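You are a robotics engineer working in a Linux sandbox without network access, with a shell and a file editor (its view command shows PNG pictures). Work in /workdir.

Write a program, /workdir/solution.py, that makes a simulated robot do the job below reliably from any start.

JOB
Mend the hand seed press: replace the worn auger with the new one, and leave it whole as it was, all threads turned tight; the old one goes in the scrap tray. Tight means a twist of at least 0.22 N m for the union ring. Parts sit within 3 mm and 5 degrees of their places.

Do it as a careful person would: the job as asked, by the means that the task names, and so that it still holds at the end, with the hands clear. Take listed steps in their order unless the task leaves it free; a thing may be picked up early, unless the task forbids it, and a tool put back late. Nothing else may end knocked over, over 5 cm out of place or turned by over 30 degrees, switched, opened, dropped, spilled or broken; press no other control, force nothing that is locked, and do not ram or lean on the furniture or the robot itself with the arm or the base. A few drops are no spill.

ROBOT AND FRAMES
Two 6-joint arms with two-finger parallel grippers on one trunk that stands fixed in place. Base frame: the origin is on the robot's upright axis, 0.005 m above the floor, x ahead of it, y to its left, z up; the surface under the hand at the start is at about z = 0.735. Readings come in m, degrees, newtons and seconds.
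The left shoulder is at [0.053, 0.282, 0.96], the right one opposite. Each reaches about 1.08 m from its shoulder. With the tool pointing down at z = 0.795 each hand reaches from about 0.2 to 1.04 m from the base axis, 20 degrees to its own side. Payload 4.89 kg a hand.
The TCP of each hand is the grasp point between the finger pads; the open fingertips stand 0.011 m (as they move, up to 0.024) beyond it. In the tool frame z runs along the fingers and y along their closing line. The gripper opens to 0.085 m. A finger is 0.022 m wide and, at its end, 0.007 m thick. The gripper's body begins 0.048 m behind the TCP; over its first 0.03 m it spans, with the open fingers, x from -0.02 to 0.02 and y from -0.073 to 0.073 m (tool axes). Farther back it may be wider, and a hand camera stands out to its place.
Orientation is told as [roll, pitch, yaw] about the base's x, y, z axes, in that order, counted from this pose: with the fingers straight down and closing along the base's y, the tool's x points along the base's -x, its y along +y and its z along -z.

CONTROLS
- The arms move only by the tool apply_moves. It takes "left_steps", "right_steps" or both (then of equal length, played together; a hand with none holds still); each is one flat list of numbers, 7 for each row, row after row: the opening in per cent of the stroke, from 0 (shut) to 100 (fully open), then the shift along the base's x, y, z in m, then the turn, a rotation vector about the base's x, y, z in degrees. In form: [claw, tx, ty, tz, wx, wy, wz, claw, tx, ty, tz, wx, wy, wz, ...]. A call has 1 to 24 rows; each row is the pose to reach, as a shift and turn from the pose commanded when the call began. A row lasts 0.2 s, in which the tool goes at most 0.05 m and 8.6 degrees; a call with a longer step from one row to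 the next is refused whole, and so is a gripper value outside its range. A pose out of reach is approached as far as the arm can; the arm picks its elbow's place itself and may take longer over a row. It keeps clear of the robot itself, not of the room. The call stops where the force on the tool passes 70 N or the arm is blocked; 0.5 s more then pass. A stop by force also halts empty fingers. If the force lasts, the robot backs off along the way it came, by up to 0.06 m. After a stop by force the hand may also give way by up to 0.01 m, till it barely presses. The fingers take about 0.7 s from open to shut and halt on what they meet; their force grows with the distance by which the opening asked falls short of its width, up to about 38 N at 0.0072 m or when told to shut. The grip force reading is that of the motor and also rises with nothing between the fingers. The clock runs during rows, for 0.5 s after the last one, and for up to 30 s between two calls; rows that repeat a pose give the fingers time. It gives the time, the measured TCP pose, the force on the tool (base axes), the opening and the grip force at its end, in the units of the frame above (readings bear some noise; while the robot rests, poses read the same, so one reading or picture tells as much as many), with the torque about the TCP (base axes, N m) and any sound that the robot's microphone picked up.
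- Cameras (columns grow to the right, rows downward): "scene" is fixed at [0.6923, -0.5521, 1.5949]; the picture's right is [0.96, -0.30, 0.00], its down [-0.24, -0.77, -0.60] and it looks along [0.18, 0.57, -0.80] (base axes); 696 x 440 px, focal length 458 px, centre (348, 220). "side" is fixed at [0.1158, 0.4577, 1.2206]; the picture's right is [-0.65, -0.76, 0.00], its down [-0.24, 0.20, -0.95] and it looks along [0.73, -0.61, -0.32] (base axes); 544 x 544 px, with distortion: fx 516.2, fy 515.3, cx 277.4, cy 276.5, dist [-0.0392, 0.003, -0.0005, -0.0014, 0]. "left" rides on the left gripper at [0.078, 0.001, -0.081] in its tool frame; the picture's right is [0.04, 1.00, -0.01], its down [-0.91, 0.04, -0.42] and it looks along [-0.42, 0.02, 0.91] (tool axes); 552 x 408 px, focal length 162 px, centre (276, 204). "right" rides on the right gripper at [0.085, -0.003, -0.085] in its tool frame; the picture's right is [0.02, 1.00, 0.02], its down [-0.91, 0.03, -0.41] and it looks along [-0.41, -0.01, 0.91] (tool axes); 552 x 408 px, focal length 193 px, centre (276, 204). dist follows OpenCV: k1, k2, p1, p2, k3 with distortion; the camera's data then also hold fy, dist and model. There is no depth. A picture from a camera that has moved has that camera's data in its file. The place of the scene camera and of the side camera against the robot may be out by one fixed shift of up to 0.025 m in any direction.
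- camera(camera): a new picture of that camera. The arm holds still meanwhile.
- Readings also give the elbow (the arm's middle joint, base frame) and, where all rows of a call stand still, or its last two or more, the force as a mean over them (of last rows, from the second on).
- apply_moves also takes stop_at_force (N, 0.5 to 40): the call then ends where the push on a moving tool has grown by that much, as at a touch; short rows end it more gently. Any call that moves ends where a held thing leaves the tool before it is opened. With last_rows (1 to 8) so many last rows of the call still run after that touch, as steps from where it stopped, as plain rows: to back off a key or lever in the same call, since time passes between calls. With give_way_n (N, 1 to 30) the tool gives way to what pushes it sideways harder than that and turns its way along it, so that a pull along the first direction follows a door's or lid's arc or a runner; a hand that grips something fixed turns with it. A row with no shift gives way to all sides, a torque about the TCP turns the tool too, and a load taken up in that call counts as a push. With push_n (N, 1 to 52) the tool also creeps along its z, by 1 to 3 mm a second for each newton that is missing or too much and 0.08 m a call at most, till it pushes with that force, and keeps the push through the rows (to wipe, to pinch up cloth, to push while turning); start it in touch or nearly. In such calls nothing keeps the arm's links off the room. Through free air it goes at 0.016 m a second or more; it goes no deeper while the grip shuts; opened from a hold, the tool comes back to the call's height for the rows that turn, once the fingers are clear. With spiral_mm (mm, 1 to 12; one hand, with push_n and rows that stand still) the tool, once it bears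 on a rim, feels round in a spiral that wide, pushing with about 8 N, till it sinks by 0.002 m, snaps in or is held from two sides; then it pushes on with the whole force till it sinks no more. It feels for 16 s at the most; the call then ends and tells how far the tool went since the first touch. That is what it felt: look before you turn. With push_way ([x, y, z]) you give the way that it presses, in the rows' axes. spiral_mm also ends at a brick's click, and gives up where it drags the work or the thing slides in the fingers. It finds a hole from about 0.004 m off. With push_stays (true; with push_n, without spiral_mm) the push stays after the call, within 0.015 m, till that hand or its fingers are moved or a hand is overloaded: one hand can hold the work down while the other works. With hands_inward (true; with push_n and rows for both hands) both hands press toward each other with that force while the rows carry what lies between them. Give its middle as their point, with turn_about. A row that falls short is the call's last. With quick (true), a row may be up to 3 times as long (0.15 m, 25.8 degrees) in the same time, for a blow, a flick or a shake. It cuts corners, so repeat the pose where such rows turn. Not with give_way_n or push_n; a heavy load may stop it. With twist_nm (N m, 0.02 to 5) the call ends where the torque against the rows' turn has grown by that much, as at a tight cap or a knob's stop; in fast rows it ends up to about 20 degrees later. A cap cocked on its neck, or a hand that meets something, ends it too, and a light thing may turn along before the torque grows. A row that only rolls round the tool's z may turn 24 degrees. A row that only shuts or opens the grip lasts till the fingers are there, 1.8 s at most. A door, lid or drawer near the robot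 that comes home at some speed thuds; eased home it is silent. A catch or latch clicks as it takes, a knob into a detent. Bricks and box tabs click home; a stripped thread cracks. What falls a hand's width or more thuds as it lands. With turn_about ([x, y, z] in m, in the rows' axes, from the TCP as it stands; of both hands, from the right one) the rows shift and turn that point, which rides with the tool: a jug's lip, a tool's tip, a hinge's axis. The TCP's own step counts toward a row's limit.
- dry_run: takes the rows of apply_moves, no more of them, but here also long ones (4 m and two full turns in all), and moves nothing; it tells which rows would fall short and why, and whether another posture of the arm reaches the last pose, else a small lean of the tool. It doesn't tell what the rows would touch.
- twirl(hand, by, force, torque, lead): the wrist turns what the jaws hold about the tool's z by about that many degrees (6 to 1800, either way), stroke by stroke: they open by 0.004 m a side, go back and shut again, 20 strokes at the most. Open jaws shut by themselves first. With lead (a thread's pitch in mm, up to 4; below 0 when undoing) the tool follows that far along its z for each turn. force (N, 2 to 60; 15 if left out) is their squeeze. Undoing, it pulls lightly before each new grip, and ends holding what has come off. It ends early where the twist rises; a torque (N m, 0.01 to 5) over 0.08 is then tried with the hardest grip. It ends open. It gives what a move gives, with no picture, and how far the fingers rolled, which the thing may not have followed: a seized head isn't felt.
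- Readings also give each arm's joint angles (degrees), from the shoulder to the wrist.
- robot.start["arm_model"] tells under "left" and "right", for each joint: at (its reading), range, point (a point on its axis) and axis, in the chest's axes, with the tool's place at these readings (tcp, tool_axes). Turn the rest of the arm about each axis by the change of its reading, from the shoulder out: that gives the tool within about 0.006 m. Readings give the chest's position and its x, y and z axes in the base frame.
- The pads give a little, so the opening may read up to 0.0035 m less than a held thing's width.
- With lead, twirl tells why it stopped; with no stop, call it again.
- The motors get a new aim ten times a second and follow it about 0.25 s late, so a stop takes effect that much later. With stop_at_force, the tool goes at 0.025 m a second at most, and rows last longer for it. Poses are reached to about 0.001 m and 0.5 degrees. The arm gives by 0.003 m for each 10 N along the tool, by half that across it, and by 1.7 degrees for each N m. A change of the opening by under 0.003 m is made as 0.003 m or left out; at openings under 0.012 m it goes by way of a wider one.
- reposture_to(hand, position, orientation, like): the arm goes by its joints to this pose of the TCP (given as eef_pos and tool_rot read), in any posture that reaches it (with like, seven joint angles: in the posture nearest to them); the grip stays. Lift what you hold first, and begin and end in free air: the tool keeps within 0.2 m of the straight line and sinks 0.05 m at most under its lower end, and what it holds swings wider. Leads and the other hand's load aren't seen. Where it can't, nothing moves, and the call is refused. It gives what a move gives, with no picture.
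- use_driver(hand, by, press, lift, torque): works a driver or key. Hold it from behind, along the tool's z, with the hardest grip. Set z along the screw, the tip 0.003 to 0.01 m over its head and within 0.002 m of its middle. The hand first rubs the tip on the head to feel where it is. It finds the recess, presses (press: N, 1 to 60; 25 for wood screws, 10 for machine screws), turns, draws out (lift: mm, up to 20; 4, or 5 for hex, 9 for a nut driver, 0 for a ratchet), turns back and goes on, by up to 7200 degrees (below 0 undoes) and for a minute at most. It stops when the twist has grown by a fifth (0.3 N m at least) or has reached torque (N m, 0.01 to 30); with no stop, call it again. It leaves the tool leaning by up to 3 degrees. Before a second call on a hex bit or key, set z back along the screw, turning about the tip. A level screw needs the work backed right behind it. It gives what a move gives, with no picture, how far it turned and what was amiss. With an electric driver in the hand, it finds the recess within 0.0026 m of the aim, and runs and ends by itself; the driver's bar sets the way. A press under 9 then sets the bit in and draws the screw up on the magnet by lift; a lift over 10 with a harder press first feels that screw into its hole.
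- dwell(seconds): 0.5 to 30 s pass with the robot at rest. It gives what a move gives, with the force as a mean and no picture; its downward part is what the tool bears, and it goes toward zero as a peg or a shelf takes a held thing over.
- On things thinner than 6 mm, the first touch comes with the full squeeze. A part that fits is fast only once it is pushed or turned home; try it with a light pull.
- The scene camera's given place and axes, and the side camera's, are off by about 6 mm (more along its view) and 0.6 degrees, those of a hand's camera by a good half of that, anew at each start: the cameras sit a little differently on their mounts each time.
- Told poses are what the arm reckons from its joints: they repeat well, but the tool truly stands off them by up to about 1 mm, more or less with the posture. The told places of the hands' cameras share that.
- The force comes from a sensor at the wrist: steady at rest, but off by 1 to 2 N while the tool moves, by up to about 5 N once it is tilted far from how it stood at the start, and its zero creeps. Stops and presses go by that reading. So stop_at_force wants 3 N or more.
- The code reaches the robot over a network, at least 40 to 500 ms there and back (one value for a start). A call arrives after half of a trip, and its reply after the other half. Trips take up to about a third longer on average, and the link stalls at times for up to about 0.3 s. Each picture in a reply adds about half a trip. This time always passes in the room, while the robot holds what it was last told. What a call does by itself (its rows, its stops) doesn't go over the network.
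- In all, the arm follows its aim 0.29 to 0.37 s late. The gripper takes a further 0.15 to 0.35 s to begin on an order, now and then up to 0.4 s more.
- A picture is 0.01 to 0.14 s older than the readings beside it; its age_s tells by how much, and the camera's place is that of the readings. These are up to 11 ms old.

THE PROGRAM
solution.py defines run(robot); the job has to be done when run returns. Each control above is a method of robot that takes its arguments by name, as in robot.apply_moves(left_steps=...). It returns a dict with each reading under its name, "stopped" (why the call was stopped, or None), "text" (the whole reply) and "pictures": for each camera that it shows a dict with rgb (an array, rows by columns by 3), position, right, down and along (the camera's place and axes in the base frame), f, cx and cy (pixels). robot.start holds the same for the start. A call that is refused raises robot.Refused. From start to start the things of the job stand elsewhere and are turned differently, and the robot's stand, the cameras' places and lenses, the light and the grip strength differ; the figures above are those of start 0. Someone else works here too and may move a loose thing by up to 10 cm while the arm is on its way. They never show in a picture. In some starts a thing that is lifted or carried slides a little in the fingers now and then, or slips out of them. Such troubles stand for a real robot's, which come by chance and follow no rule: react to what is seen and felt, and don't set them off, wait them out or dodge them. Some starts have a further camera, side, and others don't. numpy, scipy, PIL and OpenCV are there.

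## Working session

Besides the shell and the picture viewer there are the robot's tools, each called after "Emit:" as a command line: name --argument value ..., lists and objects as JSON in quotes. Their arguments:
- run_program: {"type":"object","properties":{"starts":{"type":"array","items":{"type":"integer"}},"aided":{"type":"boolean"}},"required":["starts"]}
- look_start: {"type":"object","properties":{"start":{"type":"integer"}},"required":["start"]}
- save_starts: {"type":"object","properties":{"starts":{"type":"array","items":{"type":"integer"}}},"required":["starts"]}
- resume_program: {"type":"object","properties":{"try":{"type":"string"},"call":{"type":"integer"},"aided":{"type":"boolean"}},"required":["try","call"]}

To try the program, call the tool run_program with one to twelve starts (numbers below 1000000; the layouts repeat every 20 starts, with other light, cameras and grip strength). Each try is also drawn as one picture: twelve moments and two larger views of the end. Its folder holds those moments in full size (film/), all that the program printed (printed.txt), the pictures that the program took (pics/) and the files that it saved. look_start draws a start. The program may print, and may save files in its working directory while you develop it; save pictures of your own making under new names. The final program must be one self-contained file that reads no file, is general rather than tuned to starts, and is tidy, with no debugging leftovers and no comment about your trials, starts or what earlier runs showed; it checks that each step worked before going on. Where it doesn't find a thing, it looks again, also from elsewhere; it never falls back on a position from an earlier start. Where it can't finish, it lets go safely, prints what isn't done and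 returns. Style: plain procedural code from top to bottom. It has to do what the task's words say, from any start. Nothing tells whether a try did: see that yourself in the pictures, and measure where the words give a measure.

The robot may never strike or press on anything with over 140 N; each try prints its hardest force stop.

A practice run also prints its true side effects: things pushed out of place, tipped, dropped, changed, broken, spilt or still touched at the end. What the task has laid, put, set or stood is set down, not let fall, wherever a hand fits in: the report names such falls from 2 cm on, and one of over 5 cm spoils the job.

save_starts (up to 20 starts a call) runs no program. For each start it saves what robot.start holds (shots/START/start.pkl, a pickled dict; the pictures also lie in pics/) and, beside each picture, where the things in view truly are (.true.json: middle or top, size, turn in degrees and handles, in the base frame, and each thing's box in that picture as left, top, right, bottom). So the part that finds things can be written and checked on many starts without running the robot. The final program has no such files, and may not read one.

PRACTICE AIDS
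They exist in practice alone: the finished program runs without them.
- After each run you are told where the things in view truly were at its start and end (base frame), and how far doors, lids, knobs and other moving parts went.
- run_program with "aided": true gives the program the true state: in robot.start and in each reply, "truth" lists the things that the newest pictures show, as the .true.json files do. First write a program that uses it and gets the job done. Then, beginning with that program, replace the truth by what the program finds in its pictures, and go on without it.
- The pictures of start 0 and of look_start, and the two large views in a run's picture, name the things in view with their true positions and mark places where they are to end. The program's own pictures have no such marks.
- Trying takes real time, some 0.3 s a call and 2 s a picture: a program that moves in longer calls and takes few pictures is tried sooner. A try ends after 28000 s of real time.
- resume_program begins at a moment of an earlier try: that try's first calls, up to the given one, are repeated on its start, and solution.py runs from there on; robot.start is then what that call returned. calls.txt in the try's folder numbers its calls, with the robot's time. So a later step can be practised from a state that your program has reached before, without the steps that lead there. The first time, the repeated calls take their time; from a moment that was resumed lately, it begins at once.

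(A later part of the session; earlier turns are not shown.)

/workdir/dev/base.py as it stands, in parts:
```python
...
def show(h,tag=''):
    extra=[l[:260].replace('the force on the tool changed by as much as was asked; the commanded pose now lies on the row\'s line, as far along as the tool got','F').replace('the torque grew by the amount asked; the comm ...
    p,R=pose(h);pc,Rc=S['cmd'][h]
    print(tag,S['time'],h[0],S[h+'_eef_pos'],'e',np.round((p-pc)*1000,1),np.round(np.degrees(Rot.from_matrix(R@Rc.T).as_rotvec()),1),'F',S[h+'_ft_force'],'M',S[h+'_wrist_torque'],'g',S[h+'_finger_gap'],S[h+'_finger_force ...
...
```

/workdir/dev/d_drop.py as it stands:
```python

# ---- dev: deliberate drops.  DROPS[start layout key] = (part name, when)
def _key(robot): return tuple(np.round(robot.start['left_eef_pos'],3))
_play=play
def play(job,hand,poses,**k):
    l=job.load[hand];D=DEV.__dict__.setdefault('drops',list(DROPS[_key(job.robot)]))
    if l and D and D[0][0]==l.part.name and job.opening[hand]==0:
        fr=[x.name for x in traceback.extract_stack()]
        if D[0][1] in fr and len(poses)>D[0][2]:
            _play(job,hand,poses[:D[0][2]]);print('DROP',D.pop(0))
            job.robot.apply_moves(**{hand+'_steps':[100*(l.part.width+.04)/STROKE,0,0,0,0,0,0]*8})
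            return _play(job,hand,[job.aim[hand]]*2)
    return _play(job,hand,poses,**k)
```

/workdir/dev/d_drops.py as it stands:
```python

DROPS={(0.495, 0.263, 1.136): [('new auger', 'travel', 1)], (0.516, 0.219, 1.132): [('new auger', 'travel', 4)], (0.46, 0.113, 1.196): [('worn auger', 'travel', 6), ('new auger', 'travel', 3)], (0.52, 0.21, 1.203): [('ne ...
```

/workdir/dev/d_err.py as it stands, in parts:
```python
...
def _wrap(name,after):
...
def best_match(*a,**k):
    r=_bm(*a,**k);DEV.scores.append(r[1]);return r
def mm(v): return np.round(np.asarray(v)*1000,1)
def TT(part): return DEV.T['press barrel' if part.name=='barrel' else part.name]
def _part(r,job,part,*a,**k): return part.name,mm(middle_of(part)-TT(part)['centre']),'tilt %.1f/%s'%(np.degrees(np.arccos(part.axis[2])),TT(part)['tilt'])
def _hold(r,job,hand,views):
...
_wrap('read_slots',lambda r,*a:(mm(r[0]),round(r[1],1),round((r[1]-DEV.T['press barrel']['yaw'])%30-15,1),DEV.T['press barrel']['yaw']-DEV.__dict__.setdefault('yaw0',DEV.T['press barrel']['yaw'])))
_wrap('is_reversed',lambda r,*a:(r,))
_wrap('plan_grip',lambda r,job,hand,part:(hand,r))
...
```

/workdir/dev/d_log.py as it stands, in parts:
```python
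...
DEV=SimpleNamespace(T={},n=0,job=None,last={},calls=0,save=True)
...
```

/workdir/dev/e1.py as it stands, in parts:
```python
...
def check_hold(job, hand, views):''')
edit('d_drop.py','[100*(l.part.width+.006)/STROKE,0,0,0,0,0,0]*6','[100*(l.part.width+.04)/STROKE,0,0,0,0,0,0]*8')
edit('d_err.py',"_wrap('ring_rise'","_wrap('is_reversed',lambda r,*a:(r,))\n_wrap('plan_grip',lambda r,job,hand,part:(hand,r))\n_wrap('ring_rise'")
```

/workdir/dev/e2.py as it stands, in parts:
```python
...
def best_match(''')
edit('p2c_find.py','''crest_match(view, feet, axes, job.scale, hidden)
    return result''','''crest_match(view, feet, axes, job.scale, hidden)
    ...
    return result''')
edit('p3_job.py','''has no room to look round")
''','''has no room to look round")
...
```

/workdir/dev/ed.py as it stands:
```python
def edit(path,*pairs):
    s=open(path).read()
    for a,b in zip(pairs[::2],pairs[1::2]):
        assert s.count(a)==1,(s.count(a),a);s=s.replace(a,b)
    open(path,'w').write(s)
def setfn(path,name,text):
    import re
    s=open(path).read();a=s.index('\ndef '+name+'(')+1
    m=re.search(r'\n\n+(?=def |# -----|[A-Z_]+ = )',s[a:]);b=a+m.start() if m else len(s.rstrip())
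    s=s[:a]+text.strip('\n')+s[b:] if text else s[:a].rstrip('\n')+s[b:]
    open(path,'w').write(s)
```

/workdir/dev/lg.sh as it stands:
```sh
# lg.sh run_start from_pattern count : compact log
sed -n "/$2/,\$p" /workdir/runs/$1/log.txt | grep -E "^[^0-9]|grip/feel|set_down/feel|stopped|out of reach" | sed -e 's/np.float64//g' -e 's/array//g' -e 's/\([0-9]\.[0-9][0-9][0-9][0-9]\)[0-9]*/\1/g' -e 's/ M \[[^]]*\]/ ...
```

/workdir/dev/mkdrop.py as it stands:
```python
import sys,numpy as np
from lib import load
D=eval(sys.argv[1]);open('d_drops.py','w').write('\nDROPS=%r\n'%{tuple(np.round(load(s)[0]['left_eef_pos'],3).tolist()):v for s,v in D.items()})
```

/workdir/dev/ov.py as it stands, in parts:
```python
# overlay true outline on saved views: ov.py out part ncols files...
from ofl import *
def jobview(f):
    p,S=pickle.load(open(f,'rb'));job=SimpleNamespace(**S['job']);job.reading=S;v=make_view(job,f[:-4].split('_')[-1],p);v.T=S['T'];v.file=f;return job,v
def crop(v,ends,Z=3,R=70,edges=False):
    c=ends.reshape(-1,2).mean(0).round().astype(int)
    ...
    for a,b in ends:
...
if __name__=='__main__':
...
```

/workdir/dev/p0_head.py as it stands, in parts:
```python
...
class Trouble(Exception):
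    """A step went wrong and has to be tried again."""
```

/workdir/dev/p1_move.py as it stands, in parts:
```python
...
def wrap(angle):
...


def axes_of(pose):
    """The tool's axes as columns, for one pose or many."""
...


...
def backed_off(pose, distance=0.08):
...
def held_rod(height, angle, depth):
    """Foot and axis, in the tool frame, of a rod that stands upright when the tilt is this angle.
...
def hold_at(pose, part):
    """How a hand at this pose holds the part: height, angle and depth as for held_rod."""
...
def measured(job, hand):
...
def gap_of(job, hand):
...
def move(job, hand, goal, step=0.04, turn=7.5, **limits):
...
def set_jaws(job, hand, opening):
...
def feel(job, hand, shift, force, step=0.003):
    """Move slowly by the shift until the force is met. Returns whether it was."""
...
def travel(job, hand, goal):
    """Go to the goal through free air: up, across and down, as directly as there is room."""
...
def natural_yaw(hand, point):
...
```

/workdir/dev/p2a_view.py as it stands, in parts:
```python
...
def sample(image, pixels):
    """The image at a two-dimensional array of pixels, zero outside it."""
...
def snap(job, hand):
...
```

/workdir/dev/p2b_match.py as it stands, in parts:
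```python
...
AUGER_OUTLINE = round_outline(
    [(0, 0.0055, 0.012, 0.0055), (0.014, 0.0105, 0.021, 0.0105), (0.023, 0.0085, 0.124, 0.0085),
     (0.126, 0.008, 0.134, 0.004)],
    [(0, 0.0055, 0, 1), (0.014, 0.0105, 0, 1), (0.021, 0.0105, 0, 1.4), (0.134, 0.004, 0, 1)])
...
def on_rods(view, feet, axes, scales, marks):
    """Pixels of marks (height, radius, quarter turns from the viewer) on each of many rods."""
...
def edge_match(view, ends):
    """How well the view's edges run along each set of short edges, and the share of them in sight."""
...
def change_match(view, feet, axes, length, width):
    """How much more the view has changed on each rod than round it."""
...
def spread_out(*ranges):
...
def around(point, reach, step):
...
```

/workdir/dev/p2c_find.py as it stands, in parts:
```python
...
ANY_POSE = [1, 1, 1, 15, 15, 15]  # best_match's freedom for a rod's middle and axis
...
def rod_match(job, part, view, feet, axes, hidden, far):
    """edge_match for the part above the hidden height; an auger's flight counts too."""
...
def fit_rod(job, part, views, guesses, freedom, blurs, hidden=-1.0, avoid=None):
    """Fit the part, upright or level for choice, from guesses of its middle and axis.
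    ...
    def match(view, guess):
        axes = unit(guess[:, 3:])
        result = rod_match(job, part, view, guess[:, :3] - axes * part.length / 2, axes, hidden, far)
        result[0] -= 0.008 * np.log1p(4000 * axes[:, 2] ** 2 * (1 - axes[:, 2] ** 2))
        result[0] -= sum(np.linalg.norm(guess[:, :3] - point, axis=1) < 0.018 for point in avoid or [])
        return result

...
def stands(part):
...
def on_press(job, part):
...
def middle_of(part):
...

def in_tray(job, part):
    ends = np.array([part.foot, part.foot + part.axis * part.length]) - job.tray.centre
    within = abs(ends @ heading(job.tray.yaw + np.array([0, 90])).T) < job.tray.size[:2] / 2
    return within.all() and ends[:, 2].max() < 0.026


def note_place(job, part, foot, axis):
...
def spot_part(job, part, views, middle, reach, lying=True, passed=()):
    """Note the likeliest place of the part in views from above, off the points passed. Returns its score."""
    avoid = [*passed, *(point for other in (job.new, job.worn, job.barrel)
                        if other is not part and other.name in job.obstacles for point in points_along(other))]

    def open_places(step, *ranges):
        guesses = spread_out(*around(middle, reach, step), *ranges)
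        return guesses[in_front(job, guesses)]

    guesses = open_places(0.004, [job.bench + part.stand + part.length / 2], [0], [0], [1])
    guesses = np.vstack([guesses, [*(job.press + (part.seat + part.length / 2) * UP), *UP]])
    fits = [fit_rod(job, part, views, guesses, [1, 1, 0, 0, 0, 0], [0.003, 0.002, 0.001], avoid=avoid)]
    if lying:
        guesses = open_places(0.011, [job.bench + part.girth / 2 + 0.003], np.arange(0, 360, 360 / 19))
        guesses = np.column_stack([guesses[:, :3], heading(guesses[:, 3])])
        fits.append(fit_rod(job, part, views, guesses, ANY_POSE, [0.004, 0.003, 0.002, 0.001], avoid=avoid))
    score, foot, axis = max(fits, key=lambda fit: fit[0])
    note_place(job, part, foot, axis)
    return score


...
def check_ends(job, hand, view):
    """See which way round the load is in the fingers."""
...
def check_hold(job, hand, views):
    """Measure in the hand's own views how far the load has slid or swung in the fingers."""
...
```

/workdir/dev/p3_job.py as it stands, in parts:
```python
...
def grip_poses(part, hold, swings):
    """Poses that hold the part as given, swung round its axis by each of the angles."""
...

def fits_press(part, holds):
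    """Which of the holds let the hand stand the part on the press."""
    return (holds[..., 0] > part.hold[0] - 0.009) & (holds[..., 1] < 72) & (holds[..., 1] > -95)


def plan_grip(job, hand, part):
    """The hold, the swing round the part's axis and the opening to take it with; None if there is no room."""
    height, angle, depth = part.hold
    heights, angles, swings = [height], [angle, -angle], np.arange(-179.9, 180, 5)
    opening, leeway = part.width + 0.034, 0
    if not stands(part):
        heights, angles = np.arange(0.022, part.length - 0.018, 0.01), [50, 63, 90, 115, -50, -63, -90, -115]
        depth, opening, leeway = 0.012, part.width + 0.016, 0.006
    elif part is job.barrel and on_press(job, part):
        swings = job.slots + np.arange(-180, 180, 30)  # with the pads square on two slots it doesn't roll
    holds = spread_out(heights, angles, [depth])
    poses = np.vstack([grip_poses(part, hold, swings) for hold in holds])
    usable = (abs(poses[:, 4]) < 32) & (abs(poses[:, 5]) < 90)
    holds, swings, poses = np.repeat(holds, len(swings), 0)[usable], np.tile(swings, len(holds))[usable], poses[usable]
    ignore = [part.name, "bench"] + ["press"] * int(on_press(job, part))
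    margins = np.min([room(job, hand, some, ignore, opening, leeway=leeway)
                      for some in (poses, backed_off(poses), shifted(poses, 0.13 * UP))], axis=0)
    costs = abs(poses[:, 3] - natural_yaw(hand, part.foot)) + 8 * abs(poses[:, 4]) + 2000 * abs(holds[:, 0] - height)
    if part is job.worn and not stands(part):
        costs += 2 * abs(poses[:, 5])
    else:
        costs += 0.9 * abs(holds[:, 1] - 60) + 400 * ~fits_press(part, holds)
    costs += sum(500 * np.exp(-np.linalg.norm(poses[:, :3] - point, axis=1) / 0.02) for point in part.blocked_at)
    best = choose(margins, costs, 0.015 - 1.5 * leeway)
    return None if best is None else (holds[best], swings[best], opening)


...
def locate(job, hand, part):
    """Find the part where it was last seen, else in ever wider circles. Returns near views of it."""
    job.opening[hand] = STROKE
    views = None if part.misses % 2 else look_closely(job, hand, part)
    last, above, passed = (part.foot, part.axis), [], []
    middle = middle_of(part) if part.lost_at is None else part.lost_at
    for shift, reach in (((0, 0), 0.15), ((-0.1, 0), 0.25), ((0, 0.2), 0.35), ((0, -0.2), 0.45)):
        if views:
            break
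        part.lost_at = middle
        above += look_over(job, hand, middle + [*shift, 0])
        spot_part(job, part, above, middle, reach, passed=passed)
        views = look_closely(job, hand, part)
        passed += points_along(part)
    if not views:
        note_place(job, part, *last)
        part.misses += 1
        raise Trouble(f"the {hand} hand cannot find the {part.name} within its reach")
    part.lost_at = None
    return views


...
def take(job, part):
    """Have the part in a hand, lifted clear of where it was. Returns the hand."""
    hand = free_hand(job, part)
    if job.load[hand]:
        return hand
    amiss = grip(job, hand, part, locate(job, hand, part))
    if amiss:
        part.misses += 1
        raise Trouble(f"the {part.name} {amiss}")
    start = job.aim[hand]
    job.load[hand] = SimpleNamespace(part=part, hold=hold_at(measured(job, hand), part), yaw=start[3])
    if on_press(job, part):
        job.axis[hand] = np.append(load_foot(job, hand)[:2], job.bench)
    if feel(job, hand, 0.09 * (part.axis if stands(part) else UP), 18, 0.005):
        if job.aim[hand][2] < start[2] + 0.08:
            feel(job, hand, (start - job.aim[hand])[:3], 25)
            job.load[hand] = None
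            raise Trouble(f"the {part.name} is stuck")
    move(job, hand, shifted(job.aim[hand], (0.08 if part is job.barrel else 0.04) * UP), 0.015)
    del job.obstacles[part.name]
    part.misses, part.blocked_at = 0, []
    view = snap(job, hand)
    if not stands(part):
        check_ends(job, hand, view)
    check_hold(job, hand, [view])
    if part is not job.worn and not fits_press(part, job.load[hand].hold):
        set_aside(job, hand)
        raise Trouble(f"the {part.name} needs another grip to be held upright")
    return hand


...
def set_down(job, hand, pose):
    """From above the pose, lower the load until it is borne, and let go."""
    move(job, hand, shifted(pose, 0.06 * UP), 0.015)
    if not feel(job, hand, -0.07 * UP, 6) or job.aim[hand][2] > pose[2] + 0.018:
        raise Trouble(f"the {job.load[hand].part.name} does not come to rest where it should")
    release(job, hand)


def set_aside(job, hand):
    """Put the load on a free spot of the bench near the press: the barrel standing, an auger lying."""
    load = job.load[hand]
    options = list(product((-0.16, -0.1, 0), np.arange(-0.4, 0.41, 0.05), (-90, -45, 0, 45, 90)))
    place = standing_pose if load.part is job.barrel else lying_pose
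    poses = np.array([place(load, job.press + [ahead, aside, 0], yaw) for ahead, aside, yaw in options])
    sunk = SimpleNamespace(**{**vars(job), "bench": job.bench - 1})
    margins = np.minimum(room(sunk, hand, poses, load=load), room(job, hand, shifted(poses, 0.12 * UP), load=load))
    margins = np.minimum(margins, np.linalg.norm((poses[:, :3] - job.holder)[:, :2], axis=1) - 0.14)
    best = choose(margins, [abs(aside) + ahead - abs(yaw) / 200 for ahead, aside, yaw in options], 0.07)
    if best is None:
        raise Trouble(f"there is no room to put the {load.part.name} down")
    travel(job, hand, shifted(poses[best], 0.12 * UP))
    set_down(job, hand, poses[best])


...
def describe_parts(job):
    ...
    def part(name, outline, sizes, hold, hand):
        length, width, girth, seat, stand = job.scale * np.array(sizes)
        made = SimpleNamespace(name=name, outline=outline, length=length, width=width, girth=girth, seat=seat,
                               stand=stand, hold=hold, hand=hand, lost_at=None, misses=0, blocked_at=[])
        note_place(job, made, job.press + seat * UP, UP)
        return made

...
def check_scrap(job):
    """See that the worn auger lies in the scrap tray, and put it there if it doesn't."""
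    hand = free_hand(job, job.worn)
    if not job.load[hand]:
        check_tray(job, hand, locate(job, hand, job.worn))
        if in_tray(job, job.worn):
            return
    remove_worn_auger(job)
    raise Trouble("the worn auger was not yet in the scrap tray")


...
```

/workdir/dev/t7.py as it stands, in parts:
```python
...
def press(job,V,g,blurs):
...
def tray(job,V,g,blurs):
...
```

```bash
cd /workdir && sh dev/lg.sh 020_start1 DROP 14 330 | tail -n +6; echo; sh dev/lg.sh 020_start18 DROP 200 | grep -v -E "spot_part|refine_part" | head -52
```

```text
# spot_part [0.31 0.55] new auger [-0.7 2.3 1.7] tilt 94.0/94
# refine_part [0.24] new auger [ 2.4 2.6 -3.8] tilt 90.0/94
# refine_part [0.26] new auger [ 1.9 0.4 -0.4] tilt 91.4/94
# plan_grip [] left (([ 0.102, -90. , 0.012]), (-179.9), (0.0379))
196 460.7 l grip/feel/play [0.7374, -0.0519, 0.7769] [0.1, -1.3, 139.2] F [0.0, -1.1, 1.2] g 0.0385 0.0
197 462.4 l grip/feel/play [0.7367, -0.0516, 0.7678] [0.1, -1.3, 139.2] F [-0.4, -0.8, -0.1] g 0.0385 0.1
 INHAND first 469.0 new auger [-36.3 -0. 12.5] tilt 94 yaw -155.0 tool [ 0.7367 -0.052 0.8575 139.1944 -0.1999 1.6 ] gap 0.0216
# is_reversed [0.29 0.3 ] False
# check_hold [0.44] new auger hold [ 20.1 -140.1 5.9] err [-0.8 -0.6 0.2] 94

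DROP ('worn auger', 'travel', 1)
 INHAND CHANGED 293.1 worn auger [ 51.6 -70.2 276.1] tilt 90 yaw 177.0 tool [ 0.8123 0.1301 0.971 -5.4481 0.1302 49.4002] gap 0.0634
 MOVED 293.1 press leaflet [1.092, 0.104, 0.868] [1.1, 0.104, 0.868] -83.0 -81.0 0
Trouble: the worn auger slipped out of the fingers
# plan_grip [] left (([ 0.0805, 55. , 0.011 ]), (-9.9000), (0.0565))
# plan_grip [] left (([ 0.112, -90. , 0.012]), (155.1), (0.0385))
151 345.7 l grip/feel/play [0.7978, 0.0566, 0.7708] [24.8, -0.2, 1.2] F [-1.4, -0.4, 2.1] g 0.0384 0.0 row 23 : TOUCH t
Trouble: the worn auger has something in its way
# plan_grip [] left (([ 0.032, -90. , 0.012]), (150.1), (0.0385))
170 387.1 l grip/feel/play [0.9696, 0.0071, 0.772] [30.1, 0.2, -92.8] F [-2.7, 1.7, 3.8] g 0.0387 0.5
171 388.4 l grip/feel/play [0.9703, 0.0069, 0.7717] [30.0, 0.0, -92.9] F [0.8, 0.5, 1.1] g 0.0384 0.1 row 3 : TOUCH th
Trouble: the worn auger has something in its way
# plan_grip [] left (([ 0.0835, 50. , 0.006 ]), (5.0999), (0.0565))
# plan_grip [] left (([ 0.0835, 50. , 0.006 ]), (5.0999), (0.0565))
183 416.7 l grip/feel/play [0.8061, 0.3349, 0.8381] [0.1, -50.3, 5.2] F [0.7, 1.4, -0.3] g 0.0563 0.1
 INHAND first 425.4 new auger [10.9 -0.2 15.9] tilt 0 yaw -99.0 tool [ 0.806 0.3348 0.9226 5.2954 -0.2592 49.6007] gap 0.0221
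DROP ('new auger', 'take', 17)
 INHAND CHANGED 428.5 new auger [ 171.8 -103.5 62.3] tilt 90 yaw 92.0 tool [ 0.8057 0.3347 0.9229 5.2949 -0.2587 49.7007] gap 0.0627
Trouble: the new auger slipped out of the fingers
# plan_grip [] left (([ 0.0835, 50. , 0.006 ]), (5.0999), (0.0565))
# plan_grip [] left (([ 0.082, 63. , 0.012]), (-9.9000), (0.0385))
218 486.7 l grip/feel/play [0.7754, 0.2289, 0.7689] [-10.9, 26.8, -3.7] F [1.1, -0.1, 1.1] g 0.0387 0.5
219 488.1 l grip/feel/play [0.7752, 0.2287, 0.7688] [-10.6, 26.5, -3.6] F [0.7, -0.2, 0.9] g 0.0387 0.2 row 3 : TOUCH th
Trouble: the new auger has something in its way
# plan_grip [] left (([ 0.112, 63. , 0.012]), (-14.9000), (0.0385))
237 526.7 l grip/feel/play [0.8065, 0.2314, 0.7704] [-16.3, 26.1, -6.1] F [1.3, 1.5, 2.3] g 0.039 0.9
238 528.1 l grip/feel/play [0.8064, 0.231, 0.7704] [-16.1, 25.7, -6.1] F [1.1, -0.8, 0.0] g 0.039 0.0 row 3 : TOUCH th
Trouble: the new auger has something in its way
# plan_grip [] left (([ 0.032, 63. , 0.012]), (0.0999), (0.0385))
250 556.9 l grip/feel/play [0.7245, 0.2245, 0.7687] [0.3, 26.9, 1.8] F [0.4, -0.6, 0.5] g 0.0384 0.1
251 558.4 l grip/feel/play [0.7223, 0.2238, 0.7652] [0.2, 26.9, 1.8] F [0.2, -0.7, 1.9] g 0.0384 0.5 row 4 : TOUCH th
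 INHAND first 566.3 new auger [-31.9 0. 1. ] tilt 90 yaw 92.0 tool [ 0.723 0.2241 0.8563 1.7098 0.1785 -26.8001] gap 0.0224
# is_reversed [0.17 0.42] False
# check_hold [0.35] new auger hold [-51.8 13. 13.3] err [ 0.4 -0.2 -1.3] 90
259 580.8 l set_down/feel/play [0.6715, 0.1676, 0.7668] [-0.1, 27.0, -90.0] F [-1.5, 0.5, -1.1] g 0.0224 40.7 row 24 : TOUCH t
Trouble: the new auger needs another grip to be held upright
# plan_grip [] left (([ 0.082, 63. , 0.012]), (0.0999), (0.0385))
272 613.0 l grip/feel/play [0.6742, 0.1159, 0.7696] [0.1, 27.0, -90.8] F [-1.3, 0.5, 0.9] g 0.0387 0.1
273 614.6 l grip/feel/play [0.6745, 0.1184, 0.7652] [0.1, 27.0, -90.8] F [-1.2, 0.7, 2.2] g 0.0387 0.1 row 4 : TOUCH th
 INHAND first 622.3 new auger [13.1 0.1 24. ] tilt 90 yaw -3.0 tool [ 0.6745 0.1175 0.8565 -90.8452 0.0892 -26.9 ] gap 0.0227
# is_reversed [0.19 0.37] False
# check_hold [0.35] new auger hold [-1.2 13. 12.2] err [ 1.1 -0.3 -0.5] 90
# free_sweep [] left [-65. 45.]
# check_hold [0.34] new auger hold [-1.2 13. 12.2] err [0. 0.2 0.6] 1
285 643.0 l lower_onto_press/feel/play [0.826, 0.1542, 0.859] [0.2, -63.3, -65.7] F [4.2, 0.0, -1.6] g 0.0224 41.0 row 5 : TOUCH th
# lower_onto_press [] True 10.9
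290 654.5 l fit_new_auger/feel/play [0.8165, 0.1394, 0.8483] [0.5, -63.0, -1.6] F [2.9, 3.8, 0.1] g 0.0224 41.2 row 4 : TOUCH th
# check_hold [0.4] barrel hold [ 0.5 -0.1 -0.8] err [ 0.6 -0.8 1.3] 0
302 686.8 r lower_onto_press/feel/play [0.8312, 0.1391, 0.8696] [0.1, -49.8, 15.5] F [-0.4, 1.9, -1.9] g 0.0326 40.7 row 16 : TOUCH 
# lower_onto_press [] True 0.6
# read_slots [] -0.9 -11.5 1.5 1.0
# free_sweep [] right [-26. 84.]
```

View /workdir/runs/020_start18/film.png

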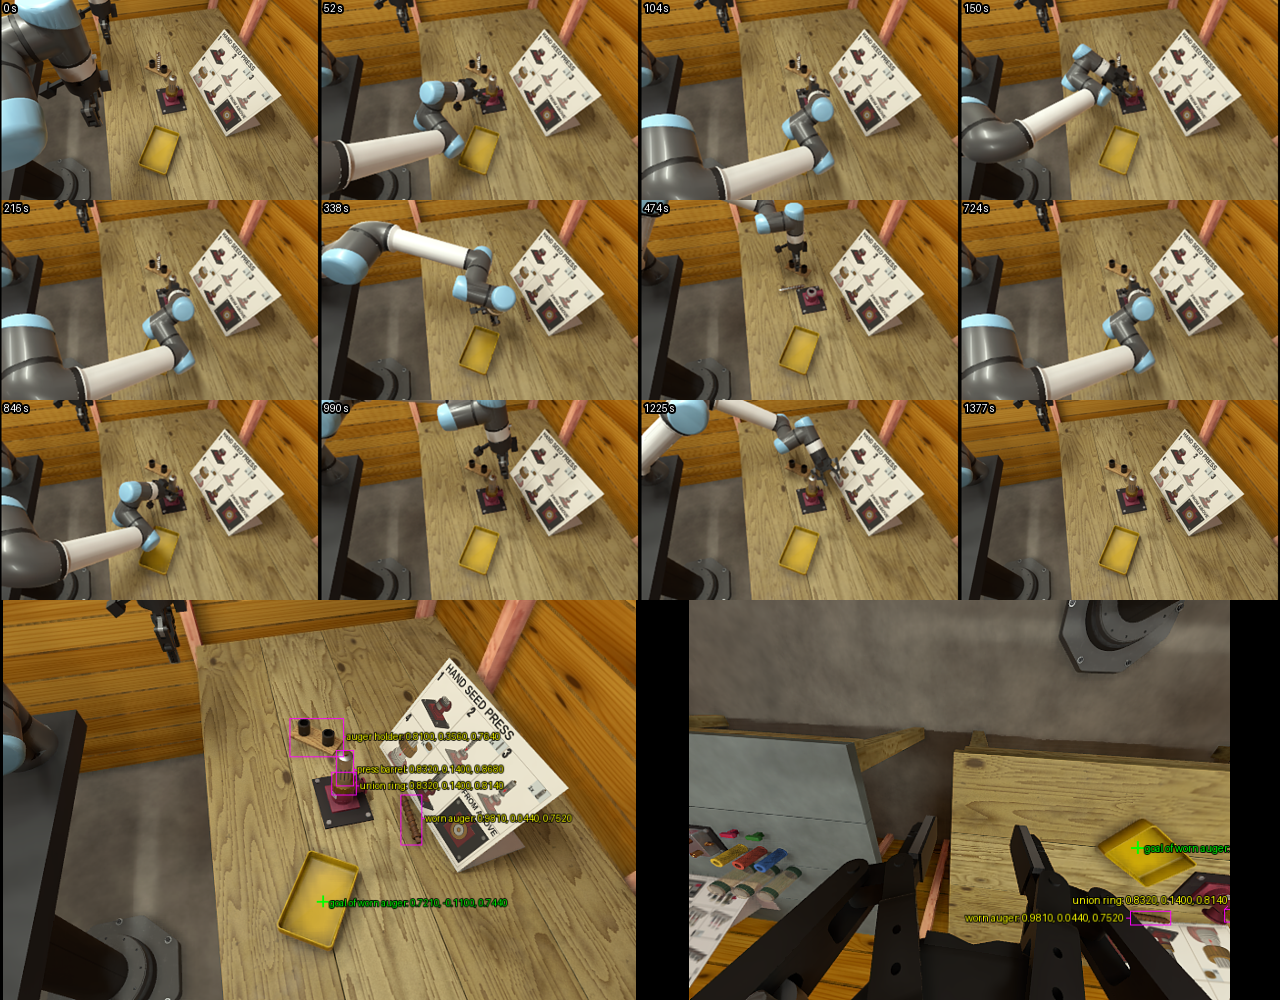

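```bash
cd /workdir && grep -B4 -A2 "passed its limit" runs/020_start18/log.txt | head -7| cut -c1-200;  sh dev/lg.sh 020_start18 ring_rise 200 | grep -E "plan_grip|feel" | cut -c1-130; echo; grep -A8 "check_hold.*-140" runs/020_start1/log.txt | cut -c1-330; grep -B3 -A3 "MOVED 560" runs/020_start1/log.txt | cut -c1-200; grep leaflet runs/020_start18/log.txt
```

```text
484 1046.5 l look_from/travel/play [0.8407, 0.1511, 0.9742] [0.0, -0.1, 35.5] F [-0.3, 0.4, 0.7] M [-0.08, -0.03, 0.03] g 0.0848 0.0
485 1046.5 PIC 113 look_over left
# refine_part [0.26] worn auger [ 0.6 -0.2 -0.9] tilt 89.9/90
# plan_grip [] left (array([ 0.072, 50.   ,  0.012]), np.float64(-29.900000000000006), np.float64(0.03858315981668595))
486 1049.7 l grip/travel/play [0.8879, 0.1406, 0.9269] [-11.8, 18.6, 55.1] F [0.8, 0.4, 0.6] M [-0.08, 0.09, -0.05] g 0.0858 1.6 stops so far: 1, the hardest at 76 N stopped in row 8 (left hand): the 
Trouble: the left arm was stopped on its way (stopped in row 8 (left hand): the force on the tool passed its limit at 76 N (the readings are from after the stop); the commanded pose is now the measure
487 1051.0 l withdraw/set_jaws/play [0.8873, 0.1409, 0.9261] [-12.0, 18.6, 55.1] F [1.7, 0.6, -0.3] M [-0.11, 0.08, -0.06] g 0.0848 0.0 stops so far: 1, the hardest at 76 N
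# plan_grip [] right (([ 0.022, 115. , 0.012]), (-29.9000), (0.0385))
433 955.8 r grip/feel/play [0.9664, -0.0151, 0.7743] [-32.6, -21.5, 100.0] F [-0.7, 1.1, 1.5] g 0.0387 0.1 row 24 : TOUCH 
# plan_grip [] left (([ 0.072, 50. , 0.012]), (-29.9000), (0.0385))
464 1011.1 l grip/feel/play [0.9563, 0.0965, 0.8027] [-36.1, 33.6, 63.9] F [4.9, -0.1, -0.2] g 0.0387 0.0 row 8 : TOUCH th
# plan_grip [] left (([ 0.072, 50. , 0.012]), (-29.9000), (0.0385))
# plan_grip [] left None
# plan_grip [] right (([ 0.032, 115. , 0.012]), (-29.9000), (0.0385))
558 1179.2 r grip/feel/play [0.9663, -0.0054, 0.7744] [-32.6, -21.6, 100.0] F [0.3, 0.6, 1.8] g 0.0387 0.0 stops so far: 1, the ha
# plan_grip [] left (([ 0.072, 50. , 0.012]), (-29.9000), (0.0385))
577 1217.7 l grip/feel/play [0.9546, 0.0991, 0.8049] [-36.8, 34.0, 63.6] F [3.8, 0.7, -0.8] g 0.0387 0.0 stops so far: 1, the hard
# plan_grip [] left None
# plan_grip [] right (([ 0.112, -50. , 0.012]), (-149.9), (0.0385))
627 1307.8 r grip/feel/play [0.9658, -0.0205, 0.7736] [-37.4, -33.8, 109.3] F [0.2, 1.2, 3.5] g 0.0384 0.0 stops so far: 1, the ha
# plan_grip [] left (([ 0.072, 50. , 0.012]), (-29.9000), (0.0385))
658 1363.5 l grip/feel/play [0.9544, 0.0981, 0.805] [-36.6, 33.6, 63.6] F [5.2, 0.0, 0.7] g 0.0387 0.2 stops so far: 1, the hardes

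# check_hold [0.44] new auger hold [  20.1 -140.1    5.9] err [-0.8 -0.6  0.2] 94
# free_sweep [] left [-125. -105.]
202 478.1 l hover_over_press/travel/play [0.5963, 0.1276, 0.9993] [0.0, 31.8, 48.4] F [-0.2, -2.3, -4.5] M [0.08, 0.08, -0.08] g 0.0216 24.7
203 483.8 l hover_over_press/travel/play [0.5777, 0.1567, 1.0238] [-77.3, 89.9, 169.7] F [-3.8, -3.9, -2.0] M [0.06, 0.03, -0.3] g 0.0216 24.8
204 486.3 l hover_over_press/travel/play [0.6644, 0.0606, 0.9968] [-71.3, 89.9, 175.7] F [-4.5, -3.4, -0.2] M [-0.16, 0.18, -0.42] g 0.0216 24.6
205 486.3 PIC 40 hover_over_press left
206 488.2 l hover_over_press/travel/play [0.6621, 0.0602, 0.9864] [-140.6, 90.0, 100.3] F [-3.8, -3.3, -0.4] M [-0.11, 0.18, -0.29] g 0.0216 24.3 left hand out of reach, approached as far as the arm can: row 2 (row 2: joint 5 at its end (1 is at the shoulder); short by 0.009 m and 6.0 degrees)
Trouble: the left arm was stopped on its way (out of reach)
207 490.2 l withdraw/feel/play [0.6621, 0.0602, 1.003] [-147.2, 90.0, 93.8] F [-3.9, -3.5, -1.3] M [-0.01, 0.11, -0.29] g 0.0216 25.0
243 553.8 r set_aside/set_down/play [0.5089, -0.1304, 0.855] [-0.1, -50.0, 90.1] F [3.2, 0.5, -4.3] M [0.06, 0.33, 0.41] g 0.0317 25.1
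244 558.4 r set_down/feel/play [0.5093, -0.1305, 0.8075] [-0.1, -49.9, 90.1] F [2.9, 0.1, -4.0] M [0.14, 0.31, 0.37] g 0.0317 25.0 stopped in row 19 (right hand): TOUCH 
245 560.1 r release/set_jaws/play [0.5092, -0.1305, 0.8076] [-0.1, -50.0, 90.1] F [2.3, 0.1, -0.3] M [0.17, 0.25, 0.3] g 0.0637 0.0
   MOVED 560.1 press barrel [0.509, -0.127, 0.803] [0.509, -0.145, 0.795] -14.0 -17.0 0
246 562.5 r set_down/release/play [0.5089, -0.1916, 0.859] [-0.1, -50.0, 90.1] F [2.9, 0.5, -0.6] M [0.18, 0.31, 0.37] g 0.0637 0.1
247 566.7 r park/travel/play [0.4998, -0.5598, 1.0423] [0.0, 0.1, 0.0] F [-0.2, -0.2, -0.2] M [0.01, -0.02, 0.02] g 0.0637 0.1
Not done: fit the new auger; put the barrel back; tighten the union ring; leave the worn auger in the scrap tray
# find_leaflet [0.65] [ 0.9979  0.0947  5.8913  0.4105 29.2522]
   MOVED 293.1 press leaflet [1.092, 0.104, 0.868] [1.1, 0.104, 0.868] -83.0 -81.0 0
```

```bash
cd /workdir/dev && cat > e3.py <<'E'
from ed import *
setfn('p2c_find.py','is_reversed','')
setfn('p2c_find.py','check_ends','')
setfn('p2c_find.py','check_hold','''def check_hold(job, hand, views, either_way=False):
    """Measure in the hand's own views how far the load has slid or swung, and if asked which way round it is."""
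    load, part = job.load[hand], job.load[hand].part
    height, angle, depth = load.hold
    expected = np.array([[height, angle, depth, 0], [part.length - height, angle + 180, depth, 0]])
    ends = part.outline[abs(part.outline[:, 0, 0] * job.scale / part.length - 0.5) > 0.335]

    def match(view, guess):
        feet, axes = held_rod(*guess[:, :3].T)
        feet[:, 1] = guess[:, 3]
        feet, axes = view.pose[:3] + feet @ axes_of(view.pose).T, axes @ axes_of(view.pose).T
        result = 0.65 * rod_match(job, part, view, feet, axes, -1, False)
        result += 0.35 * edge_match(view, on_rods(view, feet, axes, job.scale, ends))
        flipped = (guess[:, 1] > angle + 90).astype(int)
        change = (guess - expected[flipped]) / [0.008, 1.5, 0.001, 0.002]
        result[0] -= np.log1p(change ** 2) @ [0.008, 0.012, 0.02, 0.012] + 0.015 * flipped
        return result

    guesses = np.vstack([spread_out(np.arange(low - 0.018, part.length + 0.015, 0.003), middle + np.arange(-45, 46, 3),
                                    [depth], [0]) for low, middle in expected[:1 + either_way, :2]])
    best, score = best_match(views, match, guesses, [1, 700, 0.7, 0.5], [0.002, 0.0012, 0.0007], 0.13)
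    if score < 0.12:
        raise Trouble(f"the {part.name} cannot be made out in the fingers")
    best[1] = wrap(best[1])
    load.hold = np.where(abs(best[:3] - load.hold) > [0.003, 2.5, 0.004], best[:3], load.hold)
''')
setfn('p2c_find.py','refine_part','''def looks_rusty(job, views, foot, axis):
    """Whether the auger that lies there is brown and dull rather than bright steel."""
    marks = spread_out(np.arange(0.015, 0.125, 0.001), [0.008], np.linspace(-0.5, 0.5, 5))
    rust = []
    for view in views:
        shade = np.log(sample(view.rgb, on_rods(view, foot[None], axis, job.scale, marks))[0] + 5.0)
        gloss = np.percentile(shade.mean(axis=1), 95) - np.median(view.grey[view.clear > 0])
        rust.append(np.median(shade[:, 0] - shade[:, 2]) - gloss / 2)
    return np.mean(rust) > 0.75


def refine_part(job, part, views, reach):
    """Fit the part closely to near views. Returns whether they show it."""
    middle = middle_of(part)
    if stands(part):
        guesses = spread_out(*around(middle, reach, 0.003), *np.vstack([middle[2], *part.axis]))
        hidden = 0.015 if part is job.barrel else 0.06 if on_press(job, part) else 0.04
        score, foot, axis = fit_rod(job, part, views, guesses, [1, 1, 0, 5, 5, 0], [0.002, 0.001], hidden)
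        weakest = min(rod_match(job, part, view, foot[None], axis[None], hidden, False)[0, 0] for view in views)
        found = score > 0.2 and weakest > 0.13
    else:
        places = spread_out(*around(middle, reach, 0.004), middle[2] + np.array([-0.005, 0, 0.005]))
        guesses = [[*place, *(way * part.axis)] for place in places for way in (1, -1)]
        score, foot, axis = fit_rod(job, part, views, guesses, ANY_POSE, [0.003, 0.002, 0.001])
        score += np.mean([change_match(view, foot[None], axis, part.length, part.width) for view in views])
        found = score > 0.7 and not (part is job.new and looks_rusty(job, views, foot, axis))
    if found:
        note_place(job, part, foot, axis)
    return found
''')
edit('p2c_find.py','''        result[0] -= sum(np.linalg''','''        result[0] -= 20 * np.maximum(0, job.bench + 0.45 * part.width - guess[:, 2])
        result[0] -= sum(np.linalg''')
setfn('p3_job.py','fits_press','''def fits_press(part, holds):
    """Which of the holds let the hand stand the part on the press."""
    return (holds[..., 0] > part.hold[0] - 0.009) & (holds[..., 1] < 75) & (holds[..., 1] > -58)
''')
setfn('p3_job.py','grip','''def reach_round_lying(job, hand, part, pose):
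    """Feel down on both sides of the lying part, lastly with the jaws close to it. Returns whether that is deep enough."""
    for opening, relief in ((job.opening[hand], 0.003), (part.width + 0.004, 0.0005)):
        set_jaws(job, hand, opening)
        if feel(job, hand, (pose - job.aim[hand])[:3], 5, 0.0035):
            move(job, hand, backed_off(job.aim[hand], relief))
    _, angle, depth = hold_at(measured(job, hand), part)
    return depth < 0.0225 + 0.004 * abs(np.cos(np.radians(angle)))


def grip(job, hand, part, views):
    """Shut the fingers on the part that the views show. Returns what was amiss, or None."""
    plan = plan_grip(job, hand, part)
    if plan is None:
        return "is out of reach"
    hold, swing, opening = plan
    pose = grip_poses(part, hold, [swing])[0]
    set_jaws(job, hand, opening)
    travel(job, hand, backed_off(pose))
    if not stands(part):
        part.tried_at.append(pose[:3])
        if not reach_round_lying(job, hand, part, pose):
            return "has something in its way"
    elif feel(job, hand, (pose - job.aim[hand])[:3], 6, 0.005):
        return "has something in its way"
    elif refine_part(job, part, views + 2 * [snap(job, hand)], 0.003) or part.misses:
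        move(job, hand, grip_poses(part, hold, [swing])[0])
    else:
        return "may have been moved"
    set_jaws(job, hand, 0)
    return "is not between the fingers" if abs(gap_of(job, hand) - part.width) > 0.004 else None
''')
edit('p3_job.py','''    part.misses, part.blocked_at = 0, []
    view = snap(job, hand)
    if not stands(part):
        check_ends(job, hand, view)
    check_hold(job, hand, [view])
''','''    part.misses, part.tried_at = 0, []
    check_hold(job, hand, [snap(job, hand)], either_way=not stands(part))
''','''    if job.load[hand]:
        return hand
    amiss''','''    if job.load[hand]:
        job.load[hand].tries += 1
        if job.load[hand].tries <= 3:
            return hand
        set_aside(job, hand)
    amiss''','yaw=start[3])','yaw=start[3], tries=1)','blocked_at=[]','tried_at=[]',
'''    costs += sum(500 * np.exp(-np.linalg.norm(poses[:, :3] - point, axis=1) / 0.02) for point in part.blocked_at)''',
'''    costs += sum(500 * np.exp(-np.linalg.norm(poses[:, :3] - point, axis=1) / 0.02) for point in part.tried_at)''',
'''    costs = abs(poses[:, 3] - natural_yaw(hand, part.foot)) + 8 * abs(poses[:, 4]) + 2000 * abs(holds[:, 0] - height)
''','''    costs = abs(poses[:, 3] - natural_yaw(hand, part.foot)) + 2000 * abs(holds[:, 0] - height)
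    costs += abs(poses[:, 4]) * (8 + 0.8 * abs(poses[:, 5]))
''','''    margins = np.minimum(margins, np.linalg.norm((poses[:, :3] - job.holder)[:, :2], axis=1) - 0.14)
''','''    for point in (job.holder, *load.part.tried_at):
        margins = np.minimum(margins, np.linalg.norm(poses[:, :2] - point[:2], axis=1) - 0.14)
''','''        raise Trouble(f"the {job.load[hand].part.name} does not come''','''        job.load[hand].part.tried_at.append(pose[:3])
        raise Trouble(f"the {job.load[hand].part.name} does not come''',
'(((0, 0), 0.15), ((-0.1, 0), 0.25), ((0, 0.2), 0.35), ((0, -0.2), 0.45))','(((0, 0), 0.22), ((-0.1, 0), 0.3), ((0, 0.2), 0.4), ((0, -0.2), 0.5))')
edit('d_err.py',"_wrap('is_reversed',lambda r,*a:(r,))","_wrap('reach_round_lying',lambda r,job,hand,part,p:(r,hold_at(measured(job,hand),part)))","return part.name,mm(middle","return part.name,r if isinstance(r,(bool,np.bool_)) else '',mm(middle")
E
python e3.py; cat > t17.py <<'E'
from ov import *
import ofl
_bm=ofl.best_match;SC=[]
def bm(*a):
    r=_bm(*a);SC.append(r[1]);return r
ofl.best_match=bm
fs=sorted(glob.glob('../runs/0[12][08]_*/x*_take_*.pkl'))
for f in fs[int(sys.argv[1])::2]:
    if '010_' in f:continue
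    job,v=jobview(f);l=job.load[v.hand]
    if not l:continue
    part=l.part;t=v.T[part.name]
    if 'auger' in part.name:part.outline=AUGER_OUTLINE
    h0=l.hold.copy();row=[]
    for h,ew in((h0,False),(h0-[.02,0,0],False),(h0,True),(np.array([part.length-h0[0],wrap(h0[1]+180),h0[2]]),True)):
        l.hold=h
        try:check_hold(job,v.hand,[v],ew)
        except Trouble:pass
        ft,ax=held_rod(*l.hold);e=v.pose[:3]+axes_of(v.pose)@(ft+ax*part.length/2)-t['centre']
        row.append('%.2f %4.1f %4.0f|'%(SC[-1],np.linalg.norm(e)*1000,wrap(l.hold[1]-h0[1])))
    print(part.name[:4],'%3d'%t['tilt'],*row,f[8:-14])
E
export OMP_NUM_THREADS=1; python t17.py 0 > /tmp/o0 & python t17.py 1 > /tmp/o1; wait; cat /tmp/o0 /tmp/o1 | sort
```

```text
worn   0 0.49  0.4    0| 0.47  0.7    0| 0.49  0.4    0| 0.47  0.7   -0| 018_start18/x019Traceback (most recent call last):
  File "/workdir/dev/t17.py", line 12, in <module>
    part=l.part;t=v.T[part.name]
                  ~~~^^^^^^^^^^^
KeyError: 'barrel'
Traceback (most recent call last):
  File "/workdir/dev/t17.py", line 12, in <module>
    part=l.part;t=v.T[part.name]
                  ~~~^^^^^^^^^^^
KeyError: 'barrel'
```

```bash
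cd /workdir/dev && sed -i "s/t=v.T\[part.name\]/t=v.T[part.name.replace('barrel','press barrel')]/" t17.py; export OMP_NUM_THREADS=1; python t17.py 0 > /tmp/o0 & python t17.py 1 > /tmp/o1; wait; cat /tmp/o0 /tmp/o1 | sort | sed 's/  */ /g;s/_start/_/'
```

```text
barr 0 0.37 3.0 0| 0.36 3.1 0| 0.37 3.0 0| 0.35 2.9 0| 018_2/x014_
barr 0 0.40 1.4 0| 0.38 1.2 0| 0.40 1.4 0| 0.38 1.2 -1| 020_18/x014_
barr 0 0.40 1.6 0| 0.38 1.6 0| 0.40 1.6 0| 0.38 1.5 -1| 018_18/x014_
barr 0 0.41 0.6 0| 0.39 1.2 0| 0.41 0.6 0| 0.39 1.2 -0| 020_1/x014_
barr 0 0.41 0.9 0| 0.39 1.2 0| 0.41 0.9 0| 0.39 1.2 0| 018_6/x014_
barr 0 0.41 1.1 0| 0.39 1.1 0| 0.41 1.1 0| 0.39 1.1 0| 020_6/x014_
barr 0 0.43 1.1 0| 0.41 1.4 0| 0.43 1.1 0| 0.41 1.4 -1| 018_4/x014_
barr 0 0.44 0.6 0| 0.42 0.8 0| 0.44 0.6 0| 0.42 0.8 -1| 020_4/x014_
barr 0 0.44 2.2 0| 0.42 2.5 0| 0.44 2.2 0| 0.42 2.5 -0| 020_2/x014_
barr 0 0.46 1.8 0| 0.44 2.3 0| 0.46 1.8 0| 0.44 2.3 -0| 020_0/x014_
barr 0 0.47 0.8 0| 0.45 0.7 0| 0.47 0.8 0| 0.45 0.7 -0| 020_5/x014_
barr 0 0.48 0.7 0| 0.46 2.1 0| 0.48 0.7 0| 0.46 2.1 -1| 020_3/x014_
barr 0 0.48 0.9 0| 0.45 0.9 0| 0.48 0.9 0| 0.45 0.9 -1| 018_5/x014_
barr 0 0.50 1.7 0| 0.47 1.5 0| 0.50 1.7 0| 0.47 1.5 -0| 018_8/x014_
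new 0 0.31 1.4 0| 0.30 1.4 0| 0.31 1.4 0| 0.33 22.4 180| 018_6/x033
new 0 0.38 1.8 0| 0.36 2.0 0| 0.38 1.8 0| 0.36 1.9 -1| 020_2/x039
new 0 0.39 0.7 0| 0.38 0.7 0| 0.39 0.7 0| 0.38 0.5 -0| 018_5/x026
new 0 0.39 1.1 0| 0.37 1.1 0| 0.39 1.1 0| 0.37 0.9 1| 020_1/x026
new 0 0.40 0.6 0| 0.38 0.6 0| 0.40 0.6 0| 0.38 0.6 -0| 018_8/x026
new 0 0.42 1.1 0| 0.40 1.7 0| 0.42 1.1 0| 0.40 1.8 1| 020_6/x044
new 0 0.43 1.7 0| 0.41 1.9 0| 0.43 1.7 0| 0.41 1.7 -1| 020_0/x026
new 0 0.45 0.8 0| 0.44 0.8 0| 0.45 0.8 0| 0.43 0.8 -1| 018_18/x026
new 0 0.46 1.2 0| 0.44 0.5 0| 0.46 1.2 0| 0.45 0.6 1| 020_4/x039
new 0 0.48 2.2 0| 0.46 2.2 0| 0.48 2.2 0| 0.46 2.5 -1| 020_3/x026
new 1 0.40 2.0 0| 0.39 2.0 0| 0.40 2.0 0| 0.39 2.0 -0| 018_6/x026
new 59 0.26 5.2 -34| 0.25 5.3 -34| 0.26 5.3 -34| 0.24 5.3 -34| 020_0/x066_
new 90 0.22 1.3 0| 0.23 32.1 0| 0.26 4.2 180| 0.28 4.0 -180| 020_2/x052
new 90 0.29 4.9 8| 0.27 5.2 8| 0.29 4.9 8| 0.28 4.9 -172| 020_3/x039
new 90 0.31 0.3 0| 0.29 0.3 0| 0.30 0.3 0| 0.29 0.4 -0| 020_2/x056
new 90 0.34 1.2 0| 0.32 1.5 0| 0.34 1.2 0| 0.32 0.9 -1| 020_18/x067
new 90 0.35 0.1 0| 0.34 0.5 0| 0.35 0.1 0| 0.34 0.7 -2| 020_4/x052
new 90 0.35 1.4 0| 0.33 1.8 0| 0.35 1.4 0| 0.33 1.7 -0| 020_18/x063
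new 94 0.38 1.0 0| 0.36 1.3 0| 0.38 1.0 0| 0.36 2.0 -2| 020_1/x039
worn 0 0.31 1.5 0| 0.30 1.4 0| 0.31 1.5 0| 0.29 1.5 -0| 018_2/x019
worn 0 0.39 0.6 0| 0.37 0.7 0| 0.39 0.6 0| 0.38 0.6 -0| 020_4/x019
worn 0 0.40 0.4 0| 0.38 0.9 0| 0.40 0.4 0| 0.38 0.9 0| 018_4/x026
worn 0 0.42 0.4 0| 0.40 0.4 0| 0.42 0.4 0| 0.41 0.4 -0| 020_5/x019
worn 0 0.43 1.0 0| 0.42 1.2 0| 0.43 1.0 0| 0.42 1.2 -0| 020_1/x019
worn 0 0.44 0.5 0| 0.42 0.8 0| 0.44 0.5 0| 0.42 0.8 -0| 018_5/x019
worn 0 0.44 0.8 0| 0.42 0.7 0| 0.44 0.8 0| 0.43 0.7 -1| 020_2/x019
worn 0 0.45 0.9 0| 0.43 1.0 0| 0.45 0.9 0| 0.43 1.1 -1| 018_6/x019
worn 0 0.46 1.1 0| 0.44 1.5 0| 0.46 1.1 0| 0.44 1.6 -0| 020_6/x019
worn 0 0.49 0.4 0| 0.47 0.7 0| 0.49 0.4 0| 0.47 0.7 -0| 018_18/x019
worn 0 0.49 1.0 0| 0.47 1.2 0| 0.49 1.0 0| 0.47 1.1 0| 020_18/x019
worn 0 0.50 0.5 0| 0.48 0.6 0| 0.50 0.5 0| 0.48 0.6 -1| 020_0/x019
worn 0 0.51 1.6 0| 0.49 1.8 0| 0.51 1.6 0| 0.49 1.8 -0| 020_3/x019
worn 1 0.46 1.1 0| 0.44 1.1 0| 0.46 1.1 0| 0.45 1.1 -0| 018_8/x019
worn 89 0.31 1.5 0| 0.30 34.3 -17| 0.56 1.4 180| 0.58 1.5 -180| 018_2/x041
worn 90 0.35 1.0 0| 0.33 0.9 0| 0.35 1.0 0| 0.33 0.9 -0| 020_4/x032
worn 90 0.38 2.1 0| 0.36 2.2 0| 0.38 2.1 0| 0.39 2.1 -180| 020_2/x032
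worn 90 0.45 1.3 0| 0.43 0.4 0| 0.45 1.3 0| 0.43 0.3 -0| 020_6/x058_
worn 90 0.49 1.2 0| 0.47 1.0 0| 0.49 1.2 0| 0.47 1.2 -1| 020_6/x032
```

```bash
cd /workdir/dev && cat > e4.py <<'E'
from ed import *
edit('p2c_find.py','''def in_tray(job, part):
    ends = np.array([part.foot, part.foot + part.axis * part.length]) - job.tray.centre''','''def in_tray(job, foot, axis):
    ends = np.array([foot, foot + axis * job.worn.length]) - job.tray.centre''',
'''        found = score > 0.7 and not (part is job.new and looks_rusty(job, views, foot, axis))''','''        found = score > (0.55 if part is job.worn and in_tray(job, foot, axis) else 0.72)
        found = found and not (part is job.new and looks_rusty(job, views, foot, axis))''',
'''    score, foot, axis = max(fits, key=lambda fit: fit[0])''','''    score, foot, axis = max(fits, key=lambda fit: fit[0] + 0.15 * fit[2][2])  # clutter passes for a lying rod sooner''')
edit('p3_job.py','in_tray(job, job.worn)','in_tray(job, job.worn.foot, job.worn.axis)')
open('d_drop.py','a').write('''
_survey=survey
def survey(job):
    _survey(job);D=DEV.__dict__.setdefault('drops',list(DROPS[_key(job.robot)]))
    while D and D[0][0] in('fakenew','faketray'):
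        k,x,y=D.pop(0);print('FAKE',k,x,y)
        if k=='fakenew': job.new.foot=job.new.foot+[x,y,0]
        else: job.tray.centre=job.tray.centre+[x,y,0];job.tray.yaw+=20
''')
E
python e4.py; python mkdrop.py "{0:[('new auger','travel',1)],1:[('new auger','travel',4)],3:[('new auger','travel',2)],5:[('new auger','take',17)],18:[('worn auger','travel',1)],7:[('fakenew',.03,.09),('faketray',-.06,-.06)],8:[('worn auger','travel',2),('new auger','travel',1)],9:[('fakenew',-.025,.01),('worn auger','travel',4)],10:[('barrel','travel',3)],11:[('worn auger','travel',1),('new auger','travel',5)]}" && sh all.sh d_log.py d_err.py d_drops.py d_drop.py && python -c "import ast;ast.parse(open('/workdir/solution.py').read())"
```

```text
1577 ../solution.py
```

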